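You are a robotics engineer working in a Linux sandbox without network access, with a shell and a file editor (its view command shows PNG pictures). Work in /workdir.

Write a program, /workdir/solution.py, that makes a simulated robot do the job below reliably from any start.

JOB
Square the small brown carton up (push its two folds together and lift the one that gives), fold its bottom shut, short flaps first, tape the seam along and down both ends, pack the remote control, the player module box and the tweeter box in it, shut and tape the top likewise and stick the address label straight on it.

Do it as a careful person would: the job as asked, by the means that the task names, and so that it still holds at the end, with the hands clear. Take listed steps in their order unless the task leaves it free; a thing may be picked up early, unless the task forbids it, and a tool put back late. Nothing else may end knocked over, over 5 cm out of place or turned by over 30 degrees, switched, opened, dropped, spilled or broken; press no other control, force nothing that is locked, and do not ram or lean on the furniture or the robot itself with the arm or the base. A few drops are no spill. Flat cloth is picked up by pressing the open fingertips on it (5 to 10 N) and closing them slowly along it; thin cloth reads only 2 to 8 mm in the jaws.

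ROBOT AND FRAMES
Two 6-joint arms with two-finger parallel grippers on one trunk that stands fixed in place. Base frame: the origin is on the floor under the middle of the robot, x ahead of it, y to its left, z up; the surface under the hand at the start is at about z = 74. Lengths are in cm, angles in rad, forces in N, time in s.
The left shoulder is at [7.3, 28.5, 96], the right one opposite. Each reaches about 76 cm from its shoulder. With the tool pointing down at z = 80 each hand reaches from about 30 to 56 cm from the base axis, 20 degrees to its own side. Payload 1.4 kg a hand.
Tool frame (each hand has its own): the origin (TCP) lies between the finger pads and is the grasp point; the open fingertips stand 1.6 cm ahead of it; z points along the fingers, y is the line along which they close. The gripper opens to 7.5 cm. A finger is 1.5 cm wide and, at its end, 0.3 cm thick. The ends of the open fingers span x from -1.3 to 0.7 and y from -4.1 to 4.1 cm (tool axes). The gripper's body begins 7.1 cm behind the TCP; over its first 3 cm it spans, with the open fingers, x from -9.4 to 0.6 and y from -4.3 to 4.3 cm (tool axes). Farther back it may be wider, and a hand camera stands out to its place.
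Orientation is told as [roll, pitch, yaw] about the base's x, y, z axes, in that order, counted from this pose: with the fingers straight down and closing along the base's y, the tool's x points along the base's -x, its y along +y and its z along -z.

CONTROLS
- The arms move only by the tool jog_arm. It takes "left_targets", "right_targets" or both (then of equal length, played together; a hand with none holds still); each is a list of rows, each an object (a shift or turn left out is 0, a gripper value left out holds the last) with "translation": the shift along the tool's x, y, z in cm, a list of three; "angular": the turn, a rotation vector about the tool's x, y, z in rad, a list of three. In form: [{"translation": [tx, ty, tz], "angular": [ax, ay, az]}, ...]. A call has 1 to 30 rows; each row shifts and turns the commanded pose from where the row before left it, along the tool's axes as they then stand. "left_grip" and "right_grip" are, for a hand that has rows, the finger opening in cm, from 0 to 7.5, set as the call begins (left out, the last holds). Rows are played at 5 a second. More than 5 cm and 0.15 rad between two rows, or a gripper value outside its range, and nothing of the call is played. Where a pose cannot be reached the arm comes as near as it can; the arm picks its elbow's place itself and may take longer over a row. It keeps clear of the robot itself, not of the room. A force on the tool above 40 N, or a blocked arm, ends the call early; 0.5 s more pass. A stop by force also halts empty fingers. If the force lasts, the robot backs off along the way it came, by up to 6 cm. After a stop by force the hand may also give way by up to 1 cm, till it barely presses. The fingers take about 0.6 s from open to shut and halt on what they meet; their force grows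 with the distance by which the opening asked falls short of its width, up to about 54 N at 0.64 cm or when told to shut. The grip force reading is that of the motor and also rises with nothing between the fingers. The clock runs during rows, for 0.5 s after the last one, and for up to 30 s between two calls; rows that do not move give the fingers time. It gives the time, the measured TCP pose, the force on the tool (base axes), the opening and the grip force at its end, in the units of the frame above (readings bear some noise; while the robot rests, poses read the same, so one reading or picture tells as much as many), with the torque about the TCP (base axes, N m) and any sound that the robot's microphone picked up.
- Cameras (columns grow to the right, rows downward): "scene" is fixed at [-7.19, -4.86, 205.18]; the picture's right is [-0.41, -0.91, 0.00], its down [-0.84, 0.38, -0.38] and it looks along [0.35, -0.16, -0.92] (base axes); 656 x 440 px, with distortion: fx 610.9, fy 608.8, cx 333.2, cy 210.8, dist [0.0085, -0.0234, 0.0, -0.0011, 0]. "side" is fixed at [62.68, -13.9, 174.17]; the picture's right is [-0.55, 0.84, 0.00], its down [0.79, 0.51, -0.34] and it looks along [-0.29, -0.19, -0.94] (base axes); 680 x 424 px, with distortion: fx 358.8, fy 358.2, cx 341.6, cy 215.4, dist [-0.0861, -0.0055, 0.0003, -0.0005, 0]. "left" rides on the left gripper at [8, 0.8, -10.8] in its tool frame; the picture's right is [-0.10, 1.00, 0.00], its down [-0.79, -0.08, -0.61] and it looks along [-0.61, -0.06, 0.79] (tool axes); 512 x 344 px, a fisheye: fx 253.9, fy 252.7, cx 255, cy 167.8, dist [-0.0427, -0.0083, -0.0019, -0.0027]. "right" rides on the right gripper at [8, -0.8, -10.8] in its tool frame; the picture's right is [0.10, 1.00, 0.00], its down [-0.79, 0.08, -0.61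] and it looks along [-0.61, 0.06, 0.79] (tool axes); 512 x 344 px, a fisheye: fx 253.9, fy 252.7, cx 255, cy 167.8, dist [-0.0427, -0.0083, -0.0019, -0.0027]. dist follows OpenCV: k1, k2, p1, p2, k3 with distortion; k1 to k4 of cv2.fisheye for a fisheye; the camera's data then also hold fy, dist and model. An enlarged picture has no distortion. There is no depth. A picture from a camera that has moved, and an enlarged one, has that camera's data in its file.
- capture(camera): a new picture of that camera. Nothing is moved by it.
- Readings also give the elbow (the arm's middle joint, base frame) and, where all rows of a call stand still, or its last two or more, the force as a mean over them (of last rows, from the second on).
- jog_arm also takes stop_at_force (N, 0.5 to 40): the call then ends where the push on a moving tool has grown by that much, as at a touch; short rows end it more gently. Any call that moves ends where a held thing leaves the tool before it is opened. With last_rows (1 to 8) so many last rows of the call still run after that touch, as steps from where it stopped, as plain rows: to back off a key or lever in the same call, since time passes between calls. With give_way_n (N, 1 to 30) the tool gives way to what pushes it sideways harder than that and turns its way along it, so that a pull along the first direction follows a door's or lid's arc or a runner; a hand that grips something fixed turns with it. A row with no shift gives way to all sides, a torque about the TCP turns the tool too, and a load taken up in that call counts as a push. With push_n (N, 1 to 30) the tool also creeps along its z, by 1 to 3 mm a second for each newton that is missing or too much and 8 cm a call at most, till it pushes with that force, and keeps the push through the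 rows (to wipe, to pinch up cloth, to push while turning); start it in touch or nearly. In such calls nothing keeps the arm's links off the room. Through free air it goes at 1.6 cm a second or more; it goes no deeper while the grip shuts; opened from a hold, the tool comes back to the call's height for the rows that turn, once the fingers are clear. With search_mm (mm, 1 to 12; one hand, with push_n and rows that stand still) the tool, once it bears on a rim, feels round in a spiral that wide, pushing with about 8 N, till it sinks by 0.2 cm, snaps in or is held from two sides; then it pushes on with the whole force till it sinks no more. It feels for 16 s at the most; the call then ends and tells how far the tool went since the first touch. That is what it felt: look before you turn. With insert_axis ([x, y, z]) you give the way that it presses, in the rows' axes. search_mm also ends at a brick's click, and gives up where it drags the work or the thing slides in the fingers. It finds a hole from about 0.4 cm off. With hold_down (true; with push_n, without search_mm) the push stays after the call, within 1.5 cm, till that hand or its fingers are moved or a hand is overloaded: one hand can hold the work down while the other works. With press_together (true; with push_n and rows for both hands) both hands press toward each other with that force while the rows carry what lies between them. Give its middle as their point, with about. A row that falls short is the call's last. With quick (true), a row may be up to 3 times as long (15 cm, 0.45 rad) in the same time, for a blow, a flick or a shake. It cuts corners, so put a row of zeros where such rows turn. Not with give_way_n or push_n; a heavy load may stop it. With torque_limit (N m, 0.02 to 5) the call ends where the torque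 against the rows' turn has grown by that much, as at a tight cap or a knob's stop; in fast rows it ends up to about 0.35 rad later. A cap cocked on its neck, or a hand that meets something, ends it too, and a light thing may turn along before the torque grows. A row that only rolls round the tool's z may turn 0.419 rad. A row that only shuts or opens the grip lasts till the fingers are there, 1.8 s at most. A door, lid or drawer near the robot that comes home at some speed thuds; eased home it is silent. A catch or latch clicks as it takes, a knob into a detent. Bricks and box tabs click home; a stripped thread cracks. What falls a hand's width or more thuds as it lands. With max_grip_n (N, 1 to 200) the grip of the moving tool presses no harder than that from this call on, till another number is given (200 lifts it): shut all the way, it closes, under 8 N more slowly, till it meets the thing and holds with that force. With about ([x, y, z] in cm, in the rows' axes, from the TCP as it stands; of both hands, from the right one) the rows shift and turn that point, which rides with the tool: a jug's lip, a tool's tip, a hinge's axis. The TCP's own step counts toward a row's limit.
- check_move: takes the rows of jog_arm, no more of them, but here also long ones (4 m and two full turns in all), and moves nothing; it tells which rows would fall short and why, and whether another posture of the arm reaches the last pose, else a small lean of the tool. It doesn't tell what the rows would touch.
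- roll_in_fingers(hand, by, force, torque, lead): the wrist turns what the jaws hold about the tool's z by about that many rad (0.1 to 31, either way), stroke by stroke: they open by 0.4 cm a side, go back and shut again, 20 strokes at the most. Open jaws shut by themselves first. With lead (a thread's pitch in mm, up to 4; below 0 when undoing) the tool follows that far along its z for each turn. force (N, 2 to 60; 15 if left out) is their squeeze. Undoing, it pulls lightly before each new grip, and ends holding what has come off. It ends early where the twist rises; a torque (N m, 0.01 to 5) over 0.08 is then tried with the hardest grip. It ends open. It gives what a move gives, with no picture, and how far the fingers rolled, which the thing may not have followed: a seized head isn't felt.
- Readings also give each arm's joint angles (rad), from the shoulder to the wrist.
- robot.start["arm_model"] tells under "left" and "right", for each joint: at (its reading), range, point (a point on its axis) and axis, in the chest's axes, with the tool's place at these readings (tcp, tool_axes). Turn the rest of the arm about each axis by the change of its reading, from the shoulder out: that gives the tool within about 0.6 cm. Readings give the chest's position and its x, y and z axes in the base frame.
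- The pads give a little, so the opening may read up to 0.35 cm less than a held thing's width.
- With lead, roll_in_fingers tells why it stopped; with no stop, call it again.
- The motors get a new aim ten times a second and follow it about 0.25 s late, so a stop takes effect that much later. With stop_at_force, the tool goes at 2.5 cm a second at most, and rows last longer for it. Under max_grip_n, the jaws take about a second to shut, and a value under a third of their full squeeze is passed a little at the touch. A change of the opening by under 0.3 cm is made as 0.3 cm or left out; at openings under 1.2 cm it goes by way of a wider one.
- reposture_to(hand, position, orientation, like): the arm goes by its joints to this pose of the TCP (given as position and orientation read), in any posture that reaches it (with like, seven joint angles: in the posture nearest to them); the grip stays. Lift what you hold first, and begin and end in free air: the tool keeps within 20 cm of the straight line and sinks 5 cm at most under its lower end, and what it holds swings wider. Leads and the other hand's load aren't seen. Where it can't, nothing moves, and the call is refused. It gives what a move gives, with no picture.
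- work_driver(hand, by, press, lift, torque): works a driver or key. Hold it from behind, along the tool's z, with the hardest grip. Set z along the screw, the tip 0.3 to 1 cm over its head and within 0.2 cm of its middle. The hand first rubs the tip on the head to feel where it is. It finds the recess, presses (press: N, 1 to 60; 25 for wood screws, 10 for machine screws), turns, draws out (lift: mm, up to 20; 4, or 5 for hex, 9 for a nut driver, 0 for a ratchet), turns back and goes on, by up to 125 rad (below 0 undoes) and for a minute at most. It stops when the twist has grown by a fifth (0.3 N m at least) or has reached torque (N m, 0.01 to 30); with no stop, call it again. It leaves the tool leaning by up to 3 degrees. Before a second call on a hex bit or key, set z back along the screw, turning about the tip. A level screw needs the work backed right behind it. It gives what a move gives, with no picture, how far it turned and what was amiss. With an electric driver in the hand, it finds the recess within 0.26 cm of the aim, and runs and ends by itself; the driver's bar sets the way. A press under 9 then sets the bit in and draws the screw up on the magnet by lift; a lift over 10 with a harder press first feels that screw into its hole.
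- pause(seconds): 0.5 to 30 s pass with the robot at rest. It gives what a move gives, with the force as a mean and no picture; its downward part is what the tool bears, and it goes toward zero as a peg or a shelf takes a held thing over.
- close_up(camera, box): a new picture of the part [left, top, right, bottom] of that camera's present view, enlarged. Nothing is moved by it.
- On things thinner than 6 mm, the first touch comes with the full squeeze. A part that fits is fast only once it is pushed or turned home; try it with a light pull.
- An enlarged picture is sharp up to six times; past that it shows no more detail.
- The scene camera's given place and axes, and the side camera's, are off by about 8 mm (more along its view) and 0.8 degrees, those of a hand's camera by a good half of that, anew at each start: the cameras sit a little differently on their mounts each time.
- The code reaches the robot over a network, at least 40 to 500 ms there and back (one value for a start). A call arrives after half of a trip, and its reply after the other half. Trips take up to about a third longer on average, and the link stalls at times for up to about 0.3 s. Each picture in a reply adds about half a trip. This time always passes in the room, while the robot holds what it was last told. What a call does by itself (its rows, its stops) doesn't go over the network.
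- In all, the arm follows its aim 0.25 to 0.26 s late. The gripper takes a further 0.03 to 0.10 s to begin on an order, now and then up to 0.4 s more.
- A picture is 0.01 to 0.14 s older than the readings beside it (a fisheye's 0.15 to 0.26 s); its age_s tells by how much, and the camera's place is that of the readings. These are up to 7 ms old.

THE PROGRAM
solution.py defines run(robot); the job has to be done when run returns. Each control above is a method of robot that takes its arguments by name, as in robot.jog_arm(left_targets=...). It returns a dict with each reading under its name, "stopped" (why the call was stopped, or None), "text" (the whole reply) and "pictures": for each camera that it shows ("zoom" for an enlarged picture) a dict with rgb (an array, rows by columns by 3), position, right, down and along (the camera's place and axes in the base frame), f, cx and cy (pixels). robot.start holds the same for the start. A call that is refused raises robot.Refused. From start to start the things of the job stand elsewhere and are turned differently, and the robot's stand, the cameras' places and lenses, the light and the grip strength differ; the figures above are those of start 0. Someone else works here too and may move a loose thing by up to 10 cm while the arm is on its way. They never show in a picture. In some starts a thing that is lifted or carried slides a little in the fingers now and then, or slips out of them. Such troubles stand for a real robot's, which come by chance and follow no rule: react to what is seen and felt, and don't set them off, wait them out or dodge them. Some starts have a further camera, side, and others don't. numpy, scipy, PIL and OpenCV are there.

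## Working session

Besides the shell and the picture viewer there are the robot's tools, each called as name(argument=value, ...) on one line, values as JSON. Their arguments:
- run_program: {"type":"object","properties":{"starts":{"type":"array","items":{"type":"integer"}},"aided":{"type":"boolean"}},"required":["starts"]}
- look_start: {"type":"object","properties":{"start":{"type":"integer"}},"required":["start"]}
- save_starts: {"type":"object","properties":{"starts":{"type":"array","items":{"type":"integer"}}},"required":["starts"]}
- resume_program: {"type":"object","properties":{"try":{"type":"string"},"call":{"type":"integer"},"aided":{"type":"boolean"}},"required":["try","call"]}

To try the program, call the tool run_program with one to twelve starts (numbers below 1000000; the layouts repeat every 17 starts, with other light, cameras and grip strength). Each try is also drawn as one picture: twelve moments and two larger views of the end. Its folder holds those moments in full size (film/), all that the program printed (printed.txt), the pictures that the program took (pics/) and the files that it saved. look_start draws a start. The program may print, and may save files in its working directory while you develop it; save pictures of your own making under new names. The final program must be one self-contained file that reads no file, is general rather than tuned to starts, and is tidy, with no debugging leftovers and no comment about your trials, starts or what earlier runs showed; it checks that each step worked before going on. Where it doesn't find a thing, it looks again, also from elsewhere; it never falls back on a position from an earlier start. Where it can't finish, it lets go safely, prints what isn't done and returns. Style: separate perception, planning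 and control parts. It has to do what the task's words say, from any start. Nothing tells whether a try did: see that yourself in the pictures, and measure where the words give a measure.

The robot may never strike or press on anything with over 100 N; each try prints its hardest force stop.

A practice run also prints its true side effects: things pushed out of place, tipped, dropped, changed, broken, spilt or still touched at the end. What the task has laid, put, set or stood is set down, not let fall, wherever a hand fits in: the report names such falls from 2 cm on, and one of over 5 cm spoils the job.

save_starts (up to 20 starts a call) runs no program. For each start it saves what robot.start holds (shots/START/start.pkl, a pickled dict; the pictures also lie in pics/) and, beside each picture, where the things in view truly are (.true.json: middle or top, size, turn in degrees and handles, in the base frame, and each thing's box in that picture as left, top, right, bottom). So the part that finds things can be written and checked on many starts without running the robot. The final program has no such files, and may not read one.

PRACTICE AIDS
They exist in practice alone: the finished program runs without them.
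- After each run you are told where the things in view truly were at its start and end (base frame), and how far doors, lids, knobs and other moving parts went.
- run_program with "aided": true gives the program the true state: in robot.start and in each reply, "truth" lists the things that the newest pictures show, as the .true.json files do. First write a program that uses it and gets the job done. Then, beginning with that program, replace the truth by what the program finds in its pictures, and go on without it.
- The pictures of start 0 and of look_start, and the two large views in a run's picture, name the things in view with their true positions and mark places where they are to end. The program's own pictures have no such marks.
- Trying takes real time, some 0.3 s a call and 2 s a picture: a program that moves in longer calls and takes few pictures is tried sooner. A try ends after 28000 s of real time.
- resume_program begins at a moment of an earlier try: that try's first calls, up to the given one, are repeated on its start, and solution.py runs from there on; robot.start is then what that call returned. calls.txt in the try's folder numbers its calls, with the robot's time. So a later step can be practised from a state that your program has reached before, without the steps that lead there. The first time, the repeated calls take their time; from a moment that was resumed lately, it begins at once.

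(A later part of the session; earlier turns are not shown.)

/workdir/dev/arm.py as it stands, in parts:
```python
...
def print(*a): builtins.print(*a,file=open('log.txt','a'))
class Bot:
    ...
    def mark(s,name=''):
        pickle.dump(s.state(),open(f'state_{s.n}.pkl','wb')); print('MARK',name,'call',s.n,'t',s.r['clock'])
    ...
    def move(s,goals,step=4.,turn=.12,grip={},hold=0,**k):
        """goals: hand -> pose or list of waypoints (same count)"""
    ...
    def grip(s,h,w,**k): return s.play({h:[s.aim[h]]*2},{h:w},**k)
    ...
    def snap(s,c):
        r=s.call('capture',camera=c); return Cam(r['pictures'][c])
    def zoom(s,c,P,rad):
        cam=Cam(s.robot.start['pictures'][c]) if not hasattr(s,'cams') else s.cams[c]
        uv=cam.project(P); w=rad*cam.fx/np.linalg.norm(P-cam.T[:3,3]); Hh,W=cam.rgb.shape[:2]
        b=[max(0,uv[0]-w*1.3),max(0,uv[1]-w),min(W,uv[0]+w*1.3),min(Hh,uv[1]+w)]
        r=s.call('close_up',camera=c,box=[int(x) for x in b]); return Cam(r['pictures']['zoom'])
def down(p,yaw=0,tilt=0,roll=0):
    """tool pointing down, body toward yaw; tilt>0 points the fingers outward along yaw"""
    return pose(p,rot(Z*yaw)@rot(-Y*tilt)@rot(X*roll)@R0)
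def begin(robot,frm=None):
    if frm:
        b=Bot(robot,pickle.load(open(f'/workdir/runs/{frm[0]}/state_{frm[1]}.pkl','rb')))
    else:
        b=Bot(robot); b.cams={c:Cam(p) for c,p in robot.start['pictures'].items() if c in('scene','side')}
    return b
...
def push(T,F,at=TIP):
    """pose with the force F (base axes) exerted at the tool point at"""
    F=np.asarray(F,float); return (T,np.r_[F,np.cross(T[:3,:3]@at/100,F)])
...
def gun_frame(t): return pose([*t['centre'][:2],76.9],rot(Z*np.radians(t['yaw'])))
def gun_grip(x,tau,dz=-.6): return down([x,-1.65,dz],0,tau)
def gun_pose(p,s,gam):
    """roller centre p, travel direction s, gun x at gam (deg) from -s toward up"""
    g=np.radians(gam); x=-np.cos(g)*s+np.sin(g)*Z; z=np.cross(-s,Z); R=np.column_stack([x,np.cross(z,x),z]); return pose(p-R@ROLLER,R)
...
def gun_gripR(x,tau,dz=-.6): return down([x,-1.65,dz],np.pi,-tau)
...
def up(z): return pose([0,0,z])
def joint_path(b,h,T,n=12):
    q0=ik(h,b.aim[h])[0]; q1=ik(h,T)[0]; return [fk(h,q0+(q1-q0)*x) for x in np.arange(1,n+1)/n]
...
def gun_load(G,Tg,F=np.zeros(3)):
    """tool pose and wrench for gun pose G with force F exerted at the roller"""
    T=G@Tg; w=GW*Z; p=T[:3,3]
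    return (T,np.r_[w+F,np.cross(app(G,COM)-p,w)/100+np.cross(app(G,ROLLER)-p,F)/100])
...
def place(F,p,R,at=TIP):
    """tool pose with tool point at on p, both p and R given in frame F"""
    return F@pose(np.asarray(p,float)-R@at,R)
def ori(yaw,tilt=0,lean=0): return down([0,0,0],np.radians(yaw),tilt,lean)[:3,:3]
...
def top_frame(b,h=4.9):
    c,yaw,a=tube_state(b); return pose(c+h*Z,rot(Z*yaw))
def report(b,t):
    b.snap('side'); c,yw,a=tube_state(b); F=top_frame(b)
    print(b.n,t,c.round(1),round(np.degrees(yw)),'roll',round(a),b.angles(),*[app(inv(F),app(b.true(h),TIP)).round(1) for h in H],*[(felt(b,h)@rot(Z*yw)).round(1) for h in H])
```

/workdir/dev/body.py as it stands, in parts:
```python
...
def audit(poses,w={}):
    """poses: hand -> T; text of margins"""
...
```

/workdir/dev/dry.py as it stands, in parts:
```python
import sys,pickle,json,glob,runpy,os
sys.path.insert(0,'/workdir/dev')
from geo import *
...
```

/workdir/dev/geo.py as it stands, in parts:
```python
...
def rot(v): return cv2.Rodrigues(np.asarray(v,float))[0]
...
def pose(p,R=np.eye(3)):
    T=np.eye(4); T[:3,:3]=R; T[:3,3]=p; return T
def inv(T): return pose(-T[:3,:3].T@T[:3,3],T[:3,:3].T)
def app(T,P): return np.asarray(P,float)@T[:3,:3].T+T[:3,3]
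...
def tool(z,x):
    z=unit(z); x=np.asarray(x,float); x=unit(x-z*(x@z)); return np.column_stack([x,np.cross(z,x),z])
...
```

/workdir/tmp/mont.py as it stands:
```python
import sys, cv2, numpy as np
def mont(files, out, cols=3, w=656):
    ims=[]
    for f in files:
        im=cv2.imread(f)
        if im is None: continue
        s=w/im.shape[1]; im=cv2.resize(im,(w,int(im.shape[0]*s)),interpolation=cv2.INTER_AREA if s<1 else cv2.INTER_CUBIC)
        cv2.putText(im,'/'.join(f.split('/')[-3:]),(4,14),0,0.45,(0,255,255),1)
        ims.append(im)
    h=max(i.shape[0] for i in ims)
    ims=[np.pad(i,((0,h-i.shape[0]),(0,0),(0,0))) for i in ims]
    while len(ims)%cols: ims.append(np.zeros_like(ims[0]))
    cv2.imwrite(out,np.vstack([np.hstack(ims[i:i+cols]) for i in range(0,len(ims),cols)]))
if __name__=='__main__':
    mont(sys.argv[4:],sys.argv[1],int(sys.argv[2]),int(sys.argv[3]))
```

View /workdir/start0/pics/000_scene.png

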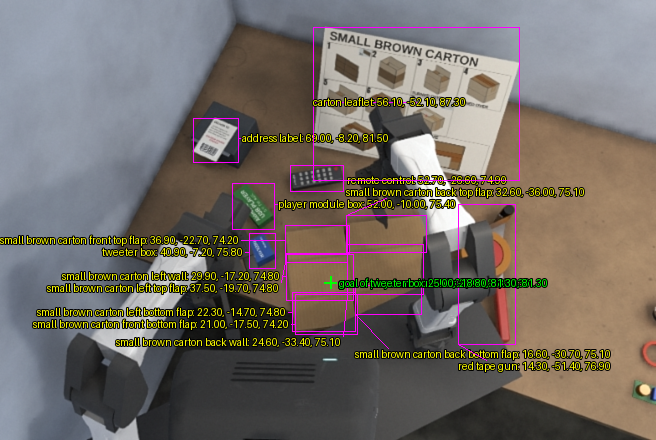

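```bash
cd /workdir; ls runs/029_start12 runs/032_start12; tail -20 runs/029_start12/log.txt; cat runs/032_start12/log.txt; cat dev/last.sh dev/pics.sh dev/zooms.sh; python3 -c "
import pickle
s=pickle.load(open('runs/029_start12/state_112.pkl','rb'))
for k,t in s['truth'].items(): print(k,{a:b for a,b in t.items() if a not in('name','box')})
"
```

```text
runs/029_start12:
calls.txt
film
film.png
hist.pkl
log.txt
pics
printed.txt
solution.py
state_112.pkl
state_124.pkl
state_135.pkl

runs/032_start12:
calls.txt
film
film.png
hist.pkl
log.txt
pics
printed.txt
solution.py
state_130.pkl
101 left flat [40.4 -2.5 85.9] -91 roll 90 Kb=-2 Kt=1 Fb=1 Ft=2 Lb=107 Lt=1 Lw=91 Rb=62 Rw=91 [-6.9 -0.2 -1.1] [ 8.1  0.1 11. ] [-0.  -0.3 -5.3] [-0.2 -0.1  0. ]
101 UNREACHABLE, turned 0.09 right [ 40.74  -3.21 100.35] [0.62 0.98 0.24 1.82 0.07 0.65]
103 above [40.4 -2.5 85.9] -91 roll 90 Kb=-2 Kt=1 Fb=1 Ft=2 Lb=107 Lt=1 Lw=91 Rb=62 Rw=91 [-6.9 -0.2 -1.1] [0.8 1.  3.8] [-0.  -0.3 -5.3] [-0.2 -0.3 -0.7]
106 both [40.6 -2.5 85.9] -91 roll 90 Kb=-3 Kt=1 Fb=1 Ft=2 Lb=107 Lt=1 Lw=90 Rb=90 Rw=90 [-6.9 -0.2 -1.1] [ 0.2  1.2 -0.2] [ 0.  -0.3 -5.3] [-0.5 -0.6 -6.8]
109 left off [40.7 -2.4 85.9] -91 roll 90 Kb=-3 Kt=2 Fb=1 Ft=1 Lb=92 Lw=90 Rb=92 Rw=90 [-10.8  -3.8   9.8] [ 0.1  1.4 -0.4] [-1.2 -0.7  1.4] [-0.4 -0.8 -9.7]
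111 at near [40.7 -2.4 85.9] -91 roll 90 Kb=-3 Kt=2 Fb=1 Ft=1 Lb=92 Lw=90 Rb=92 Rw=90 [-6.  -9.   5.8] [ 0.1  1.4 -0.4] [ 0.  -0.1  0.1] [-0.4 -0.8 -9.7]
MARK  call 112 t 194.3
114 15 [40.9 -2.4 85.9] -91 roll 90 Kb=-3 Kt=4 Fb=6 Lb=93 Lw=90 Rb=92 Rw=90 [-6.5 -6.3  5.1] [ 0.1  1.6 -0.4] [ 0.1  1.9 -1.5] [-0.4 -1.  -9.5]
116 30 [42.2 -2.4 85.9] -97 roll 90 Kb=-1 Kt=4 Fb=9 Lb=96 Lw=92 Rb=96 Rw=92 [-6.8 -4.   4.5] [ 0.1  2.  -0.8] [-0.3  2.3 -2.3] [-0.3 -1.6 -8. ]
118 50 [42.6 -2.4 85.9] -100 roll 90 Kb=-1 Kt=3 Fb=13 Lb=97 Lw=93 Rb=97 Rw=93 [-7.3 -3.3  2.2] [ 0.   2.1 -0.9] [-0.2  1.8 -2.5] [-0.2 -1.8 -7.6]
120 holder gone [43.  -3.  85.9] -107 roll 90 Kb=-1 Kt=1 Fb=2 Lb=62 Lt=1 Lw=92 Rb=62 Rw=92 [-7.5 -3.1  1.9] [ 5.1  4.1 10.7] [-0.1  1.1 -1.6] [ 0.  -0.3  0.8]
122 near shut [44.7 -4.1 85.9] -114 roll 90 Kb=-1 Fb=2 Lb=62 Lt=1 Lw=92 Rb=62 Rw=92 [-8.2 -3.7 -3.2] [ 5.1  4.1 10.7] [ 1.3  0.3 -4.4] [ 0.  -0.3  0.9]
124 at far [44.7 -4.1 85.9] -114 roll 90 Kb=-1 Kt=2 Fb=2 Lb=62 Lt=1 Lw=92 Rb=62 Rw=92 [-8.2 -3.7 -3.2] [3.1 9.3 5.2] [ 1.4  0.3 -4.4] [ 0.7 -0.8  1.5]
MARK  call 124 t 211.2
126 15 [44.7 -4.1 85.9] -114 roll 90 Kb=-1 Fb=2 Lb=62 Lt=1 Lw=92 Rb=62 Rw=92 [-8.2 -3.7 -3.2] [3.6 4.2 3.3] [ 1.3  0.3 -4.4] [ 0.2 -0.5  1.1]
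128 30 [43.1 -4.8 85.9] -121 roll 90 Kb=-1 Fb=2 Lb=62 Lt=1 Lw=92 Rb=68 Rw=92 [-8.2 -3.7 -3.4] [3.9 1.  1.9] [ 0.9  0.  -3.4] [ 0.4 -1.   0.5]
130 50 [41.8 -5.6 85.9] -122 roll 90 Kb=-1 Fb=2 Lb=62 Lt=1 Lw=92 Rb=77 Rw=92 [-8.2 -3.7 -3.4] [ 4.2 -0.1  0.7] [ 0.9 -0.  -3.3] [ 0.3 -1.2 -0.9]
132 70 [41.8 -5.6 85.9] -122 roll 90 Kb=-1 Fb=2 Lb=62 Lt=1 Lw=91 Rb=83 Rw=91 [-8.2 -3.7 -3.5] [ 4.   0.1 -0.1] [ 0.8 -0.1 -3.2] [ 0.2 -1.2 -3.4]
134 92 [42.6 -5.4 86.2] -122 roll 92 Kb=-1 Kt=2 Fb=1 Lb=62 Lw=87 Rb=90 Rw=87 [-8.2 -3.7 -3.5] [ 4.   1.7 -0.8] [ 0.8 -0.1 -3.2] [-1.2 -1.  -6.3]
MARK  call 135 t 222.8
115 ready [40.7 -2.4 85.9] -91 roll 90 Kb=-3 Kt=2 Fb=1 Ft=1 Lb=92 Lw=90 Rb=92 Rw=90 [ -0.2 -11.6   5.2] [ 0.2  1.1 -0.3] [0.3 0.1 0.3] [-0.5 -0.7 -9.8]
117 0 [41.2 -2.4 85.9] -90 roll 91 Kb=-3 Kt=4 Fb=1 Ft=1 Lb=93 Lw=90 Rb=92 Rw=90 [-0.3 -9.8  4.9] [ 0.3  1.1 -0.4] [-0.5  0.   0.7] [ -0.5  -0.9 -10.1]
119 10 [41.8 -2.4 85.9] -90 roll 91 Kb=-3 Kt=10 Fb=5 Ft=1 Lb=93 Lw=90 Rb=92 Rw=90 [-0.5 -8.7  4.6] [ 0.2  1.1 -0.5] [ 0.3  1.5 -1.7] [-0.5 -1.7 -9.8]
121 20 [42.4 -2.5 85.8] -90 roll 91 Kb=-2 Kt=14 Fb=16 Ft=1 Lb=94 Lw=90 Rb=94 Rw=90 [-0.4 -7.3  4.5] [ 0.1  0.8 -0.5] [-0.2  2.4 -3.8] [-0.4 -2.4 -9.2]
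123 30 [43.  -2.5 85.7] -90 roll 91 Kb=-2 Kt=18 Fb=30 Lb=96 Lw=90 Rb=96 Rw=90 [-0.5 -5.5  3.8] [ 0.1  0.6 -0.7] [-1.1  2.1 -4. ] [-0.2 -2.8 -8.3]
125 40 [43.2 -2.4 85.7] -90 roll 92 Kb=-2 Kt=19 Fb=38 Lb=97 Lw=90 Rb=97 Rw=90 [-0.5 -4.7  3.2] [ 0.1  0.6 -0.8] [-0.4  2.5 -5.1] [-0.2 -3.1 -7.9]
127 50 [43.3 -2.5 85.8] -90 roll 92 Kb=-2 Kt=19 Fb=38 Lb=98 Lw=90 Rb=98 Rw=90 [-0.3 -4.5  3.2] [ 0.1  0.6 -1. ] [ 1.4  4.  -7.8] [-0.3 -3.4 -7.5]
129 60 [43.6 -2.7 85.9] -90 roll 93 Kb=-3 Kt=18 Fb=41 Lb=101 Lw=91 Rb=101 Rt=1 Rw=91 [-0.3 -4.2  3. ] [ 0.1  1.  -1.3] [  2.6   4.9 -10. ] [-0.5 -4.2 -6.8]
MARK  call 130 t 213.1
132 holder gone [45.2 -4.4 85.9] -93 roll 90 Kb=-1 Kt=8 Fb=20 Lb=76 Lw=92 Rb=87 Rt=1 Rw=92 [ 1.1 -5.1  6.2] [0.6 2.8 2.6] [-9.4  0.1 -9. ] [ 4.6 -5.7 16.3]
#!/bin/bash
r=$(ls -d /workdir/runs/* | sort -V | tail -1); echo $r; cat $r/log.txt | sed 's/\.\]/]/g; s/\. / /g; s/  */ /g; s/\[ /[/g; s/ \]/]/g' | cut -c1-${1:-220}
#!/bin/bash
# montage of the last run's pictures: cols width [first] [count]
r=$(ls -d /workdir/runs/* | sort -V | tail -1); python3 /workdir/tmp/mont.py /workdir/tmp/a.png $1 $2 $(ls $r/pics/*.png | grep -v /000_ | tail -n +${3:-1} | head -${4:-12})
#!/bin/bash
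r=$(ls -d /workdir/runs/* | sort -V | tail -1); python3 /workdir/tmp/mont.py /workdir/tmp/a.png ${1:-3} ${2:-500} $(ls $r/pics/*zoom.png)Traceback (most recent call last):
  File "<string>", line 3, in <module>
    s=pickle.load(open('runs/029_start12/state_112.pkl','rb'))
ModuleNotFoundError: No module named 'geo'
```

```bash
cd /workdir; cat >> dev/arm.py <<'E'
def corner(F,lam,phi,s=-1,du=7.5,r=4.2,back=0):
    Hn=pose([0,-7.15,0],rot(-X*phi)); return F@Hn@pose([s*du,0,r],tool([-s*np.sin(lam),0,-np.cos(lam)],[s*np.cos(lam),0,-np.sin(lam)]))@up(-back)
E
cat runs/028_start12/solution.py; cat > solution.py <<'E'
import sys; sys.path.insert(0,'/workdir/dev'); sys.dont_write_bytecode=True
from arm import *
FROM=('029_start12',112)
def run(robot):
    b=begin(robot,FROM); report(b,'start'); F=top_frame(b); lam=1.2
    b.move({'left':[F@pose([-8,-3,2])@inv(F)@b.aim['left'],corner(F,lam,0,back=6)]},grip={'left':4.5},hold=1); report(b,'pre'); b.snap('left')
    b.move({'left':corner(F,lam,0)},step=2,hold=1); b.snap('left')
    b.grip('left',0); report(b,'pinched'); b.mark()
    for phi in(.3,.6,.9):
        b.move({'left':[corner(F,lam,p) for p in np.arange(phi-.2,phi+.01,.1)]},hold=1); report(b,phi)
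    b.zoom('side',F[:3,3],18); b.mark()
    b.move({'right':(up(10)@b.aim['right'],np.zeros(6))},hold=1); report(b,'holder gone')
    for phi in(1.1,1.3):
        b.move({'left':[corner(F,lam,p) for p in np.arange(phi-.1,phi+.01,.1)]},hold=1); report(b,phi)
    b.zoom('side',F[:3,3],18); b.mark()
E
python3 dev/dry.py 12
```

```text
import sys; sys.path.insert(0,'/workdir/dev'); sys.dont_write_bytecode=True
from arm import *
FROM=('026_start12',98)
def run(robot):
    b=begin(robot,FROM)
    b.snap('side'); c,yaw,a=tube_state(b); F=pose([*c[:2],74+11.9+4.9],rot(Z*yaw)); u,v=F[:3,0],F[:3,1]
    def show(t):
        b.snap('side'); c,yw,a=tube_state(b)
        print(b.n,t,c.round(1),round(np.degrees(yw)),'roll',round(a),b.angles(),*[app(inv(F),app(b.true(h),TIP)).round(1) for h in H],*[(felt(b,h)@rot(Z*yaw)).round(1) for h in H])
    def long(th,r=5.6,out=0,f=0,dz=0,lean=.65,du=.5):
        t=np.radians(th); return {h:push(place(F,[s*du,s*(7.15-r*np.sin(t)+(.9+out)*np.cos(t)),dz+r*np.cos(t)+(.3+out)*np.sin(t)],ori(90,.3,s*lean)),f*(-s*np.cos(t)*v-np.sin(t)*Z)) for h,s in(('left',-1),('right',1))}
    for lean in (.3,.45,.65):
        for th in (0,90): print('lean',lean,th); check(b,long(th,lean=lean,dz=3))
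    b.move(long(0,out=1.5,dz=4),step=2); show('above')
    b.move(seq([long(0,out=1.5),long(0,f=2)]),step=2); show(0)
    if np.linalg.norm(felt(b,'left'))>10: return
    for a in (15,30,45,60,75,90,100):
        b.move(long(a,f=6),step=1); show(a)
    b.zoom('side',F[:3,3],16); b.mark()
    b.move(seq([long(a) for a in (90,75,60,45,30)]+[long(20,dz=5)]),step=1.5); show('free'); b.zoom('side',F[:3,3],16); b.mark()
113 start [40.7 -2.4 85.9] -91 roll 90  [-6.1 -9.2  5.8] [ 0.2  1.1 -0.4] [ 0.  -0.1  0.1] [-0.4 -0.8 -9.7]
115 pre [40.7 -2.4 85.9] -91 roll 90  [-11.5  -7.1   6.1] [ 0.2  1.1 -0.4] [ 0.1 -0.  -0. ] [-0.4 -0.8 -9.7]
120 pinched [40.7 -2.4 85.9] -91 roll 90  [-5.9 -7.1  3.9] [ 0.2  1.1 -0.4] [ 0.1 -0.1 -0. ] [-0.4 -0.8 -9.7]
MARK  call 120 t 194.3
122 0.3 [40.7 -2.4 85.9] -91 roll 90  [-5.9 -6.   3.7] [ 0.2  1.1 -0.4] [ 0.1 -0.1 -0. ] [-0.4 -0.8 -9.7]
124 0.6 [40.7 -2.4 85.9] -91 roll 90  [-5.9 -4.9  3.2] [ 0.2  1.1 -0.4] [ 0.1 -0.1 -0. ] [-0.4 -0.8 -9.7]
126 0.9 [40.7 -2.4 85.9] -91 roll 90  [-5.9 -4.   2.4] [ 0.2  1.1 -0.4] [ 0.1 -0.1 -0. ] [-0.4 -0.8 -9.7]
MARK  call 127 t 194.3
127 UNREACHABLE, turned 0.14 right [ 40.76  -2.51 101.75] [0.64 0.96 0.24 1.84 0.07 0.66]
129 holder gone [40.7 -2.4 85.9] -91 roll 90  [-5.9 -4.   2.4] [ 0.2  0.8 12.4] [ 0.1 -0.1 -0. ] [-1.6  0.9 -9.4]
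131 1.1 [40.7 -2.4 85.9] -91 roll 90  [-5.9 -3.6  1.8] [ 0.2  0.8 12.4] [ 0.1 -0.2 -0. ] [-1.6  0.9 -9.4]
131 UNREACHABLE, turned 0.09 left [37.54  5.08 92.32] [-0.26  0.95  1.24  1.56  1.41  0.97]
133 1.3 [40.7 -2.4 85.9] -91 roll 90  [-5.9 -3.3  1. ] [ 0.2  0.8 12.4] [ 0.1 -0.2 -0. ] [-1.6  0.9 -9.4]
MARK  call 134 t 194.3
```

resume_program(try="029_start12", call=112, aided=true)

```text
start 12: the program ran to its end; ended at 222 s after 22 calls; force stops 0; side effects: pk carton front bottom is still touched; picture: runs/034_start12/film.png
truly, at the start (base frame, cm): remote control middle [46.0, 34.4, 74.9], turned -169.0 degrees; small brown carton inside top [45.6, 2.7, 81.3], turned -110.0 degrees; player module box middle [35.8, 23.0, 75.4], turned 163.0 degrees; tweeter box middle [35.4, 35.7, 75.8], turned 145.0 degrees; address label middle [55.7, 22.3, 81.5], turned -79.0 degrees; small brown carton back bottom flap middle [37.0, -9.1, 75.1], turned to 0.0 degrees (shut 90.0, open 0.0); small brown carton right bottom flap middle [36.4, -12.1, 74.4], turned to -0.0 degrees (shut 90.0, open 0.0); small brown carton front bottom flap middle [41.7, 4.1, 74.2], turned to 0.0 degrees (shut 90.0, open 0.0); small brown carton left bottom flap middle [43.1, 6.8, 74.8], turned to 0.0 degrees (shut 90.0, open 0.0); small brown carton back wall middle [44.9, -11.9, 75.1], turned to 178.0 degrees (shut 90.0, open 0.0); small brown carton left wall middle [50.6, 4.1, 74.8], turned to 2.0 degrees (shut 90.0, open 0.0); label feeder middle [58.9, 22.9, 77.7], turned -79.0 degrees; small brown carton back top flap middle [52.8, -14.7, 75.1], turned to 0.0 degrees (shut 90.0, open 0.0); small brown carton front top flap middle [57.5, -1.5, 74.2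], turned to 0.0 degrees (shut 90.0, open 0.0); small brown carton left top flap middle [58.2, 1.4, 74.8], turned to 0.0 degrees (shut 90.0, open 0.0); red tape gun middle [39.8, -39.8, 76.9], turned 7.0 degrees
truly, at the end (base frame, cm): small brown carton middle [33.3, -2.6, 86.4], turned -89.0 degrees; remote control middle [46.0, 34.4, 74.9], turned -169.0 degrees; small brown carton inside top [40.5, -2.3, 90.6], turned -89.0 degrees; player module box middle [35.8, 23.0, 75.4], turned 163.0 degrees; tweeter box middle [35.4, 35.7, 75.8], turned 145.0 degrees; address label middle [55.7, 22.3, 81.5], turned -79.0 degrees; small brown carton left bottom flap middle [40.4, 4.3, 90.6], turned to 87.4 degrees (shut 90.0, open 0.0); small brown carton left wall middle [40.4, 7.7, 85.9], turned to 90.1 degrees (shut 90.0, open 0.0); small brown carton front bottom flap middle [36.4, -2.2, 93.0], turned to 59.0 degrees (shut 90.0, open 0.0); small brown carton back bottom flap middle [47.8, -1.9, 94.8], turned to -1.3 degrees (shut 90.0, open 0.0); small brown carton right bottom flap middle [40.6, -8.9, 91.3], turned to 87.6 degrees (shut 90.0, open 0.0); small brown carton back wall middle [47.7, -2.4, 86.4], turned to 89.9 degrees (shut 90.0, open 0.0); small brown carton left top flap middle [40.4, 7.2, 77.9], turned to 1.2 degrees (shut 90.0, open 0.0); small brown carton right wall middle [40.6, -12.7, 86.9], turned to 90.1 degrees (shut 90.0, open 0.0); small brown carton front top flap middle [33.4, -3.1, 78.0], turned to 2.0 degrees (shut 90.0, open 0.0); small brown carton back top flap middle [47.7, -2.8, 78.0], turned to -0.0 degrees (shut 90.0, open 0.0)
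truly, parts that move: small brown carton back bottom flap turns from 90 (shut) to 0 (open) degrees: 0 at the start, -3 to 0 on the way, -1.3 at the end; small brown carton right bottom flap turns from 90 (shut) to 0 (open) degrees: -0 at the start, -0 to 92.5 on the way, 87.6 at the end; small brown carton front bottom flap turns from 90 (shut) to 0 (open) degrees: 0 at the start, -2.5 to 59 on the way, 59 at the end; small brown carton left bottom flap turns from 90 (shut) to 0 (open) degrees: 0 at the start, 0 to 92.8 on the way, 87.4 at the end; small brown carton back wall turns from 90 (shut) to 0 (open) degrees: 178 at the start, 89.7 to 178 on the way, 89.9 at the end; small brown carton left wall turns from 90 (shut) to 0 (open) degrees: 2 at the start, 2 to 90.3 on the way, 90.1 at the end; small brown carton back top flap turns from 90 (shut) to 0 (open) degrees: 0 at the start, 0 to 2.7 on the way, -0 at the end; small brown carton front top flap turns from 90 (shut) to 0 (open) degrees: 0 at the start, 0 to 2 on the way, 2 at the end
```

```bash
cd /workdir; dev/last.sh; r=runs/034_start12; python3 tmp/mont.py tmp/a.png 2 600 $(ls $r/pics/*left.png | tail -2) $(ls $r/pics/*zoom.png)
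```

```text
/workdir/runs/034_start12
113 start [40.7 -2.4 85.9] -91 roll 90 Kb=-3 Kt=2 Fb=1 Ft=1 Lb=92 Lw=90 Rb=92 Rw=90 [-6.1 -9.2 5.8] [0.2 1.1 -0.3] [0 -0.1 0.1] [-0.5 -0.7 -9.8]
115 pre [40.7 -2.4 85.9] -91 roll 90 Kb=-3 Kt=2 Fb=1 Ft=1 Lb=92 Lw=90 Rb=92 Rw=90 [-11.5 -7.1 5.9] [0.2 1.1 -0.3] [-1.1 -0.4 0.9] [-0.5 -0.8 -9.8]
120 pinched [40.7 -2.4 85.9] -91 roll 90 Kb=-3 Kt=2 Fb=-2 Ft=1 Lb=92 Lw=90 Rb=92 Rw=90 [-6 -7 3.8] [0.2 1.1 -0.3] [-0 -0.3 0.3] [-0.5 -0.7 -9.8]
MARK call 120 t 205.7
122 0.3 [40.8 -2.5 85.9] -90 roll 91 Kb=-2 Kt=2 Fb=12 Ft=1 Lb=93 Lw=90 Rb=92 Rw=90 [-6 -5.8 3.9] [0.2 1.1 -0.4] [0.4 -0.3 -0.5] [-0.5 -0.8 -9.7]
124 0.6 [40.8 -2.5 85.9] -90 roll 90 Kb=-3 Kt=3 Fb=29 Ft=1 Lb=93 Lw=90 Rb=92 Rw=90 [-5.9 -4.7 3.6] [0.2 1.1 -0.4] [0.2 -0.9 -0.9] [-0.5 -0.9 -9.6]
126 0.9 [40.9 -2.6 85.9] -90 roll 90 Kb=-3 Kt=3 Fb=46 Ft=1 Lb=93 Lt=1 Lw=90 Rb=92 Rw=90 [-5.8 -3.8 3.1] [0.1 1 -0.4] [-0.4 -1.3 -1] [-0.4 -0.9 -9.6]
MARK call 127 t 212.8
127 UNREACHABLE, turned 0.14 right [40.76 -2.51 101.75] [0.64 0.96 0.24 1.84 0.07 0.66]
129 holder gone [40.8 -2.6 85.9] -90 roll 90 Kb=-1 Kt=2 Fb=46 Ft=1 Lb=86 Lt=1 Lw=90 Rb=86 Rw=90 [-5.9 -3.7 3.1] [0.2 0.8 9.1] [0.3 -1.3 -1.3] [-0.2 -0.6 1]
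131 1.1 [40.6 -2.5 86] -90 roll 90 Kb=-1 Fb=58 Ft=2 Lb=87 Lt=1 Lw=90 Rb=88 Rw=90 [-5.9 -3.1 2.5] [0.2 1 9.1] [0.5 -1.3 -1.5] [-0.2 -0.6 0.9]
131 UNREACHABLE, turned 0.09 left [37.54 5.08 92.32] [-0.26 0.95 1.24 1.56 1.41 0.97]
133 1.3 [40.5 -2.5 86.4] -89 roll 90 Kb=-1 Fb=59 Ft=2 Lb=87 Lt=1 Lw=90 Rb=88 Rw=90 [-6.1 -3 2.1] [0.2 1.1 8.6] [2.5 0.6 -3.9] [-0.3 -0.5 0.9]
MARK call 134 t 220.5
```

View /workdir/tmp/a.png

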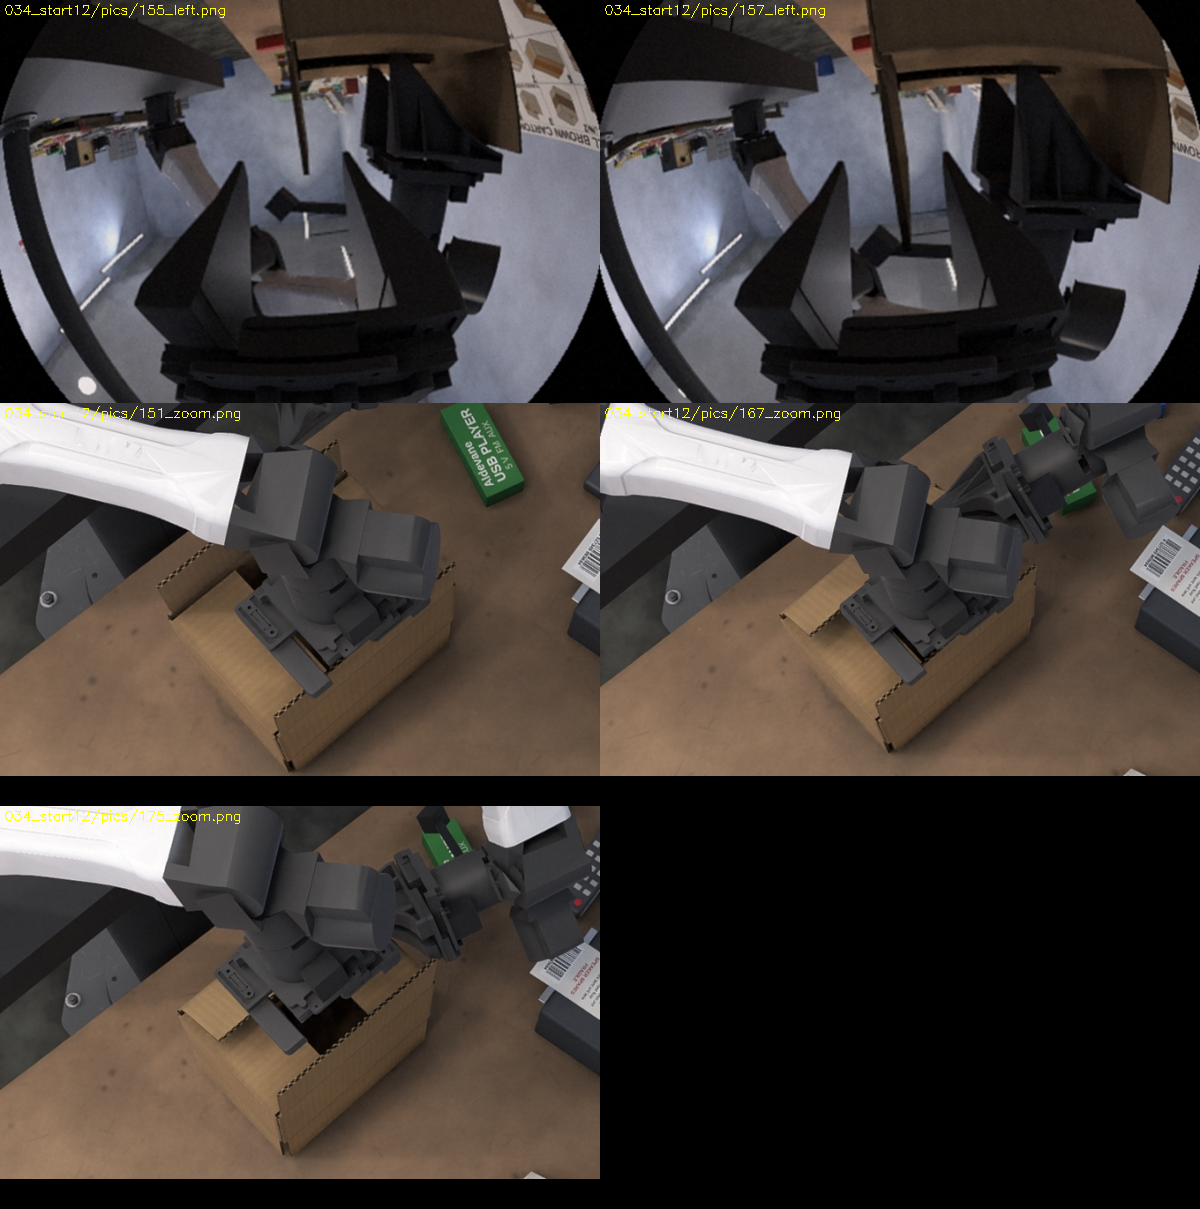

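```bash
cd /workdir; cat runs/015_start12/solution.py runs/016_start12/solution.py runs/017_start12/solution.py runs/019_start12/solution.py; cat runs/016_start12/log.txt runs/017_start12/log.txt | cut -c1-200
```

```text
import sys; sys.path.insert(0,'/workdir/dev'); sys.dont_write_bytecode=True
from arm import *
FROM=('008_start12',30)
def run(robot):
    b=begin(robot,FROM)
    b.move({'right':[down([36,-10,95],0.5)]},grip={'right':7.5})
    c=b.zoom('side',vec(39.8,-39.8,77),16); pickle.dump(c,open('gun.pkl','wb'))
    c=b.zoom('side',vec(52,-38,77),6); pickle.dump(c,open('gun2.pkl','wb'))
import sys; sys.path.insert(0,'/workdir/dev'); sys.dont_write_bytecode=True
from arm import *
FROM=('008_start12',30)
def run(robot):
    b=begin(robot,FROM); F=b.F; u,v=F[:3,0],F[:3,1]
    G=gun_frame(b.truth['red tape gun']); Tg=gun_grip(-5.6,.45)
    gun=lambda: print('   gun in tool',app(inv(b.true('right')),b.truth['red tape gun']['centre']),'want',inv(Tg)[:3,3],b.truth['red tape gun'].get('tilt'),b.truth['red tape gun'].get('yaw'),b.r['right_torque'])
    b.move({'right':[up(12)@G@Tg,up(5)@G@Tg]},grip={'right':5.5}); b.move({'right':G@Tg},step=1.5); b.show('at',['right'])
    b.grip('right',0); b.snap('side'); b.show('grip',['right']); gun()
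    b.move({'right':up(6)@G@Tg},step=1.5,hold=2); b.show('lift',['right']); gun()
    G=pose([38,-48,76.9],rot(Z*np.radians(-112))); Tg2=gun_grip(-5.6,.45)
    b.move({'right':[up(6)@G@Tg,up(1)@G@Tg]},turn=.1); b.move({'right':G@Tg},step=.5); b.show('down',['right']); gun()
    b.grip('right',5.5); b.move({'right':up(9)@G@Tg})
    G=gun_frame(b.truth['red tape gun']); Tg=gun_gripR(-3.6,0)
    b.move({'right':joint_path(b,'right',up(9)@G@Tg)}); b.move({'right':G@Tg},step=1.5); b.show('at',['right'])
    b.mark('R open')
    b.grip('right',0); b.snap('right'); b.snap('side'); b.show('grip',['right']); gun()
    b.move({'right':up(10)@G@Tg},step=1.5,hold=2); b.show('lift',['right']); gun()
    W=lambda uu,z,g: gun_pose(app(F,[uu,7,z]),-u,g)@Tg
    b.move({'right':up(18)@G@Tg})
    b.move({'right':joint_path(b,'right',W(20,9,-80)),'left':joint_path(b,'left',best_look('left',app(F,[-12,4,14]),app(F,[16,7,8])))},turn=.08,hold=2); b.snap('side'); b.show('upright'); gun()
    closeup(b,'left',app(F,[20,7,12]),12)
    b.mark('upright')
import sys; sys.path.insert(0,'/workdir/dev'); sys.dont_write_bytecode=True
from arm import *
FROM=('016_start12',42)
def run(robot):
    b=begin(robot,FROM); F=b.F; u,v=F[:3,0],F[:3,1]
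    gun=lambda: print('   gun in tool',app(inv(b.true('right')),b.truth['red tape gun']['centre']),'want',inv(Tg)[:3,3],b.truth['red tape gun'].get('tilt'),b.truth['red tape gun'].get('yaw'),b.r['right_torque'],b.r['right_grip_force'])
    Tg=gun_gripR(-3.6,0)
    for k in range(3):
        b.snap('side'); G=gun_frame(b.truth['red tape gun'])
        if k: b.move({'right':up(9)@G@Tg},grip={'right':5.5}); b.move({'right':G@Tg},step=1.5)
        b.grip('right',0); b.show('grip',['right']); gun()
        for z in (2,4,7,10):
            r=b.move({'right':up(z)@G@Tg},step=1.5); b.show('lift',['right']); gun()
            if r['stopped']: print(r['text']); break
        else: break
    W=lambda uu,z,g: gun_pose(app(F,[uu,7,z]),-u,g)@Tg
    b.move({'right':up(18)@G@Tg})
    b.move({'right':joint_path(b,'right',W(20,9,-80)),'left':joint_path(b,'left',best_look('left',app(F,[-16,4,24]),app(F,[16,7,18])))},turn=.08,hold=2); b.snap('side'); b.show('upright'); gun()
    b.snap('left'); b.snap('scene')
    b.mark('upright')
import sys; sys.path.insert(0,'/workdir/dev'); sys.dont_write_bytecode=True
from arm import *
FROM=('017_start12',54)
def run(robot):
    b=begin(robot,FROM); F=b.F; u,v=F[:3,0],F[:3,1]
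    Tg=gun_gripR(-3.6,.085)
    def gun(t):
        g=b.truth['red tape gun']
        print(b.n,t,'F',b.force('right').round(),'in tool',app(inv(b.true('right')),g['centre']).round(1),'roller',app(inv(F),app(b.true('right')@inv(Tg),ROLLER)).round(1),g.get('tilt'),g.get('yaw'),b.truth['C back wall']['centre'],[k for k in b.fresh if 'tape' in k and 'gun' not in k],b.r.get('sound',''))
    W=lambda uu,z,g,f=np.zeros(3): gun_load(gun_pose(app(F,[uu,7.5,z]),-u,g),Tg,f)
    b.move({'right':W(14,5,-80),'left':joint_path(b,'left',best_look('left',app(F,[-24,10,20]),app(F,[2,9,6])))}); b.snap('side'); gun('over')
    b.move({'right':W(14,2.3,-80,-3*Z)},step=.5); gun('3N')
    b.move({'right':W(14,2.3,-80,-10*Z)},step=.5); gun('10N'); closeup(b,'left',app(F,[14,7,4]),9)
    b.snap('side')
    for uu in (12,9,5):
        b.move({'right':W(uu,2.3,-80,-10*Z)},step=.7); gun(uu)
    b.mark('laid')
    for uu,z in ((4,4),(2,6),(-3,8)):
        b.move({'right':W(uu,z,-60)},step=.7); gun('up')
    b.zoom('side',app(F,[8,7,4]),14); b.zoom('scene',app(F,[8,7,4]),14)
32 at  r p[ 34.6 -42.2  76.3] e[ 0.1 -0.1  0. ] a0.4 F[0. 0. 2.] g5.5  
34 grip  r p[ 34.6 -42.2  76.3] e[ 0.1 -0.1  0. ] a0.2 F[0. 1. 1.] g2.2  
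   gun in tool [-5.2   2.04  1.9 ] want [-5.3   1.65  1.9 ] 0 7.0 [0.05, 0.12, -0.09]
35 lift  r p[ 32.6 -41.5  81. ] e[-1.9  0.6 -1.3] a4.7 F[-1. -0. -5.] g2.2  
   gun in tool [-5.02  1.97  1.97] want [-5.3   1.65  1.9 ] 5 7.0 [-0.08, 0.28, 0.02]
37 down  r p[ 38.2 -42.2  76.6] e[-0.3 -0.   0.3] a1.1 F[-2.  1.  2.] g2.2  
   gun in tool [-5.68  1.02  2.32] want [-5.3   1.65  1.9 ] 1 -112.0 [-0.21, 0.08, -0.16]
42 at  r p[ 37.1 -44.4  76.4] e[ 0.3 -0.   0.1] a0.1 F[-2.  0.  3.] g5.5  
MARK R open call 42 t 86.6
45 grip  r p[ 37.1 -44.4  76.4] e[ 0.3 -0.   0.1] a0.3 F[ 1. -0.  2.] g2.2  Rw=2
   gun in tool [ 3.65 -1.23 -0.51] want [ 3.6  -1.65 -0.6 ] 0 -111.0 [0.12, 0.12, -0.05]
STOP stopped in row 6 (right hand): the held thing left the tool; the commanded pose is now the
46 lift  r p[ 36.9 -44.   84.2] e[0.1 0.4 0. ] a1.0 F[-1.  0. -2.] g0.0  Rw=2
   gun in tool [2.76 0.35 7.25] want [ 3.6  -1.65 -0.6 ] 0 -114.0 [0.04, -0.06, -0.01]
50 upright  l p[44.7 -3.1 85.1] e[0.3 0.1 0.2] a0.4 F[-2.  1.  0.] g7.5| r p[ 40.5 -22.1 101.3] e[0.2 0.1 0.3] a1.1 F[2. 0. 1.] g0.0  Lw=2 Rw=2
   gun in tool [ 28.13 -20.18   3.24] want [ 3.6  -1.65 -0.6 ] 0 -114.0 [-0.04, 0.03, 0.02]
MARK upright call 52 t 102.6
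44 grip  r p[ 37.1 -44.4  76.4] e[ 0.3 -0.   0.1] a0.1 F[2. 0. 2.] g2.2  
   gun in tool [ 3.66 -1.22 -0.5 ] want [ 3.6  -1.65 -0.6 ] 0 -111.0 [0.09, 0.12, -0.03] 56.0
45 lift  r p[ 36.3 -43.5  77.1] e[-0.6  0.8 -1.2] a2.5 F[ 3. -2. -6.] g2.2  
   gun in tool [ 3.67 -1.18 -0.38] want [ 3.6  -1.65 -0.6 ] 3 -111.0 [0.19, 0.04, 0.02] 55.8
46 lift  r p[ 36.2 -43.5  79.1] e[-0.7  0.8 -1.2] a2.7 F[ 1. -0. -5.] g2.2  
   gun in tool [ 3.7  -1.19 -0.38] want [ 3.6  -1.65 -0.6 ] 3 -111.0 [0.19, 0.0, -0.03] 56.3
47 lift  r p[ 36.2 -43.6  82. ] e[-0.6  0.8 -1.3] a2.7 F[-2.  1. -8.] g2.2  
   gun in tool [ 3.63 -1.23 -0.29] want [ 3.6  -1.65 -0.6 ] 3 -111.0 [0.18, -0.03, -0.09] 55.7
48 lift  r p[ 36.3 -43.5  85. ] e[-0.5  0.8 -1.3] a2.7 F[ 1. -1. -6.] g2.2  
   gun in tool [ 3.69 -1.23 -0.34] want [ 3.6  -1.65 -0.6 ] 3 -111.0 [0.2, -0.04, -0.04] 56.1
52 upright  l p[45.7  0.7 95.2] e[ 0.2  0.2 -0.1] a0.7 F[-0.  0.  0.] g7.5| r p[ 40.2 -22.3  99. ] e[-0.1 -0.2 -2. ] a4.3 F[ 2.  0. -4.] g2.2  Lw=2
   gun in tool [ 3.4  -2.29 -1.04] want [ 3.6  -1.65 -0.6 ] 87 -118.0 [0.11, -0.04, 0.03] 55.6
MARK upright call 54 t 105.4
```

```bash
cd /workdir; cat > solution.py <<'E'
import sys; sys.path.insert(0,'/workdir/dev'); sys.dont_write_bytecode=True
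from arm import *
from body import audit
FROM=('034_start12',127)
O=np.zeros(6)
def run(robot):
    b=begin(robot,FROM); F=top_frame(b); lam=1.2; u,v=F[:3,0],F[:3,1]
    def far(th,r=5.8,out=0,f=0,dz=0,du=4):
        t=np.radians(th); return push(place(F,[du,7.15-r*np.sin(t)+(1.2+out)*np.cos(t),dz+r*np.cos(t)+(.4+out)*np.sin(t)],ori(90,.3,.65)),f*(-np.cos(t)*v-np.sin(t)*Z))
    def near(th,r=5.3,out=0,f=0,dz=0,du=-4):
        t=np.radians(th); return push(place(F,[du,1.75-7.15+r*np.sin(t)-(.4+out)*np.cos(t),dz+r*np.cos(t)+(.6+out)*np.sin(t)],ori(0,.8)),f*(np.cos(t)*v-np.sin(t)*Z))
    b.move({'right':(up(9)@b.aim['right'],O)})
    b.move({'left':corner(F,lam,1.),'right':far(0,out=1.5,dz=4)},grip={'right':0}); report(b,'above')
    b.move({'right':[far(0,out=1.5),far(0,f=1)]},step=2); report(b,0)
    for a in (15,30,45,60,75,90):
        b.move({'right':far(a,f=6)},step=1); report(b,a)
    b.move({'right':far(90,f=8)}); b.grip('left',2.2); b.move({'left':[corner(F,lam,.6)]},hold=1); report(b,'open')
    b.move({'left':[corner(F,lam,.6,back=7),near(30,out=1,dz=4)]}); b.grip('left',3.2); report(b,'over'); b.snap('left')
    print(audit({'left':near(90),'right':far(90)},{'left':3.2}))
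    b.move({'left':near(30,out=.3)},step=1.5); report(b,30)
    for a,f in ((45,3),(60,6),(75,8),(90,10)):
        b.move({'left':near(a,f=f)},step=1); report(b,a)
    b.move({'left':near(90,f=16)}); b.move({'right':far(90,out=7)},step=1.5); report(b,'held'); b.snap('left'); b.zoom('side',F[:3,3],18); b.mark()
    Tg=gun_grip(-5.6,.45); G=gun_frame(b.truth['red tape gun'])
    b.move({'right':[down([38,-30,104],0,.3),up(12)@G@Tg,up(5)@G@Tg]},grip={'right':5.5}); b.snap('side'); G=gun_frame(b.truth['red tape gun']); b.move({'right':G@Tg},step=1.5)
    b.grip('right',0); r=b.move({'right':gun_load(up(4)@G,Tg)},step=1.5,hold=2)
    if r['stopped']: return
    G=pose([38,-48,76.9],rot(Z*np.radians(-112)))
    r=b.move({'right':[gun_load(up(4)@G,Tg),gun_load(up(1)@G,Tg)]},turn=.1)
    if r['stopped']: return
    b.move({'right':(G@Tg,O)},step=.5); b.grip('right',5.5); b.move({'right':up(9)@G@Tg}); b.snap('side')
    G=gun_frame(b.truth['red tape gun']); Tg=gun_gripR(-3.6,0)
    b.move({'right':joint_path(b,'right',up(9)@G@Tg)}); b.move({'right':G@Tg},step=1.5); b.mark('R open')
    b.grip('right',0); r=b.move({'right':gun_load(up(18)@G,Tg)},step=2)
    if r['stopped']: return
    F=top_frame(b); W=gun_pose(app(F,[15,0,-2]),-F[:3,0],-85)
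    print(audit({'left':near(90),'right':W@Tg},{'left':3.2,'right':2.2}))
    b.move({'right':joint_path(b,'right',pose([0,-8,0])@W@Tg)},turn=.08); b.move({'right':gun_load(pose([0,-8,0])@W,Tg)},hold=2); report(b,'upright'); b.zoom('side',app(F,[12,0,5]),22); b.mark('upright')
E
python3 dev/dry.py 12 | cut -c1-200 | grep -v "roll 90"
```

```text
127 UNREACHABLE, turned 0.1 right [ 40.76  -2.51 100.75] [0.64 0.98 0.24 1.83 0.07 0.66]
128 UNREACHABLE, turned 0.1 right [ 40.76  -2.51 100.75] [0.64 0.98 0.24 1.83 0.07 0.66]
l m0.85 q[1.7 0.6 0.7 0.9] plate22 tab17 | r m1.02 q[ 1.8  0.5 -0.5  0.4] plate17 tab17 | gap 7.3 tip/tip
MARK  call 167 t 212.8
177 UNREACHABLE, turned 0.01 right [ 38.06 -41.89  85.09] [-0.32  0.34  1.94  0.9   0.3   1.99]
178 UNREACHABLE, turned 0.55 right [ 36.43 -41.88  85.3 ] [-0.44  0.19  2.14  0.81  0.    2.57]
MARK R open call 179 t 212.8
179 UNREACHABLE, turned 0.55 right [ 36.43 -41.88  76.3 ] [-0.44  0.43  2.27  0.44  0.    2.57]
180 UNREACHABLE, turned 0.55 right [ 36.43 -41.88  76.3 ] [-0.44  0.43  2.27  0.44  0.    2.57]
l m0.85 q[1.7 0.6 0.7 0.9] plate22 tab17 | r m0.45 q[ 2.6 -0.6  0.5 -0.1] plate15 tab23 | gap 16.3 finger/plate
181 UNREACHABLE, turned 0.55 right [ 36.43 -41.88  94.3 ] [-0.44  0.07  1.9   1.17  0.    2.57]
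MARK upright call 186 t 212.8
```

resume_program(try="034_start12", call=127, aided=true)

```text
start 12: the program ran to its end; ended at 311 s after 60 calls; force stops 0; side effects: pk carton left bottom is still touched; pk gun is still touched; pk carton back bottom is still touched; pk carton front bottom is still touched; picture: runs/035_start12/film.png
truly, at the start (base frame, cm): remote control middle [46.0, 34.4, 74.9], turned -169.0 degrees; small brown carton inside top [45.6, 2.7, 81.3], turned -110.0 degrees; player module box middle [35.8, 23.0, 75.4], turned 163.0 degrees; tweeter box middle [35.4, 35.7, 75.8], turned 145.0 degrees; address label middle [55.7, 22.3, 81.5], turned -79.0 degrees; small brown carton back bottom flap middle [37.0, -9.1, 75.1], turned to 0.0 degrees (shut 90.0, open 0.0); small brown carton right bottom flap middle [36.4, -12.1, 74.4], turned to -0.0 degrees (shut 90.0, open 0.0); small brown carton front bottom flap middle [41.7, 4.1, 74.2], turned to 0.0 degrees (shut 90.0, open 0.0); small brown carton left bottom flap middle [43.1, 6.8, 74.8], turned to 0.0 degrees (shut 90.0, open 0.0); small brown carton back wall middle [44.9, -11.9, 75.1], turned to 178.0 degrees (shut 90.0, open 0.0); small brown carton left wall middle [50.6, 4.1, 74.8], turned to 2.0 degrees (shut 90.0, open 0.0); label feeder middle [58.9, 22.9, 77.7], turned -79.0 degrees; small brown carton back top flap middle [52.8, -14.7, 75.1], turned to 0.0 degrees (shut 90.0, open 0.0); small brown carton front top flap middle [57.5, -1.5, 74.2], turned to 0.0 degrees (shut 90.0, open 0.0); small brown carton left top flap middle [58.2, 1.4, 74.8], turned to 0.0 degrees (shut 90.0, open 0.0); red tape gun middle [39.8, -39.8, 76.9],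 turned 7.0 degrees
truly, at the end (base frame, cm): small brown carton middle [29.0, 3.3, 85.9], turned -119.0 degrees; remote control middle [46.0, 34.4, 74.9], turned -169.0 degrees; small brown carton inside top [35.3, -0.1, 90.1], turned -119.0 degrees; player module box middle [35.8, 23.0, 75.4], turned 163.0 degrees; tweeter box middle [35.4, 35.7, 75.8], turned 145.0 degrees; address label middle [55.7, 22.3, 81.5], turned -79.0 degrees; small brown carton left bottom flap middle [38.9, 6.6, 87.7], turned to 137.7 degrees (shut 90.0, open 0.0); small brown carton left wall middle [40.1, 8.7, 85.9], turned to 88.3 degrees (shut 90.0, open 0.0); red tape gun middle [15.2, -37.2, 103.1], turned -176.0 degrees; small brown carton back wall middle [41.4, -3.9, 85.9], turned to 91.7 degrees (shut 90.0, open 0.0); small brown carton front bottom flap middle [30.3, 2.6, 93.9], turned to 25.2 degrees (shut 90.0, open 0.0); small brown carton back bottom flap middle [41.0, -3.7, 94.3], turned to 7.1 degrees (shut 90.0, open 0.0); small brown carton left top flap middle [40.0, 8.6, 77.9], turned to 1.2 degrees (shut 90.0, open 0.0); small brown carton right bottom flap middle [32.0, -6.2, 91.0], turned to 79.6 degrees (shut 90.0, open 0.0); small brown carton back top flap middle [41.4, -3.9, 77.5], turned to 0.1 degrees (shut 90.0, open 0.0); small brown carton front top flap middle [29.0, 3.3, 77.5], turned to 1.1 degrees (shut 90.0, open 0.0)
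truly, parts that move: small brown carton back bottom flap turns from 90 (shut) to 0 (open) degrees: 0 at the start, -3 to 31.2 on the way, 7.1 at the end; small brown carton right bottom flap turns from 90 (shut) to 0 (open) degrees: -0 at the start, -0 to 92.5 on the way, 79.6 at the end; small brown carton front bottom flap turns from 90 (shut) to 0 (open) degrees: 0 at the start, -2.5 to 55.2 on the way, 25.2 at the end; small brown carton left bottom flap turns from 90 (shut) to 0 (open) degrees: 0 at the start, 0 to 137.7 on the way, 137.7 at the end; small brown carton back wall turns from 90 (shut) to 0 (open) degrees: 178 at the start, 88.8 to 178 on the way, 91.7 at the end; small brown carton left wall turns from 90 (shut) to 0 (open) degrees: 2 at the start, 2 to 91.2 on the way, 88.3 at the end; small brown carton back top flap turns from 90 (shut) to 0 (open) degrees: 0 at the start, -1.8 to 2.7 on the way, 0.1 at the end; small brown carton front top flap turns from 90 (shut) to 0 (open) degrees: 0 at the start, 0 to 4.4 on the way, 1.1 at the end
```

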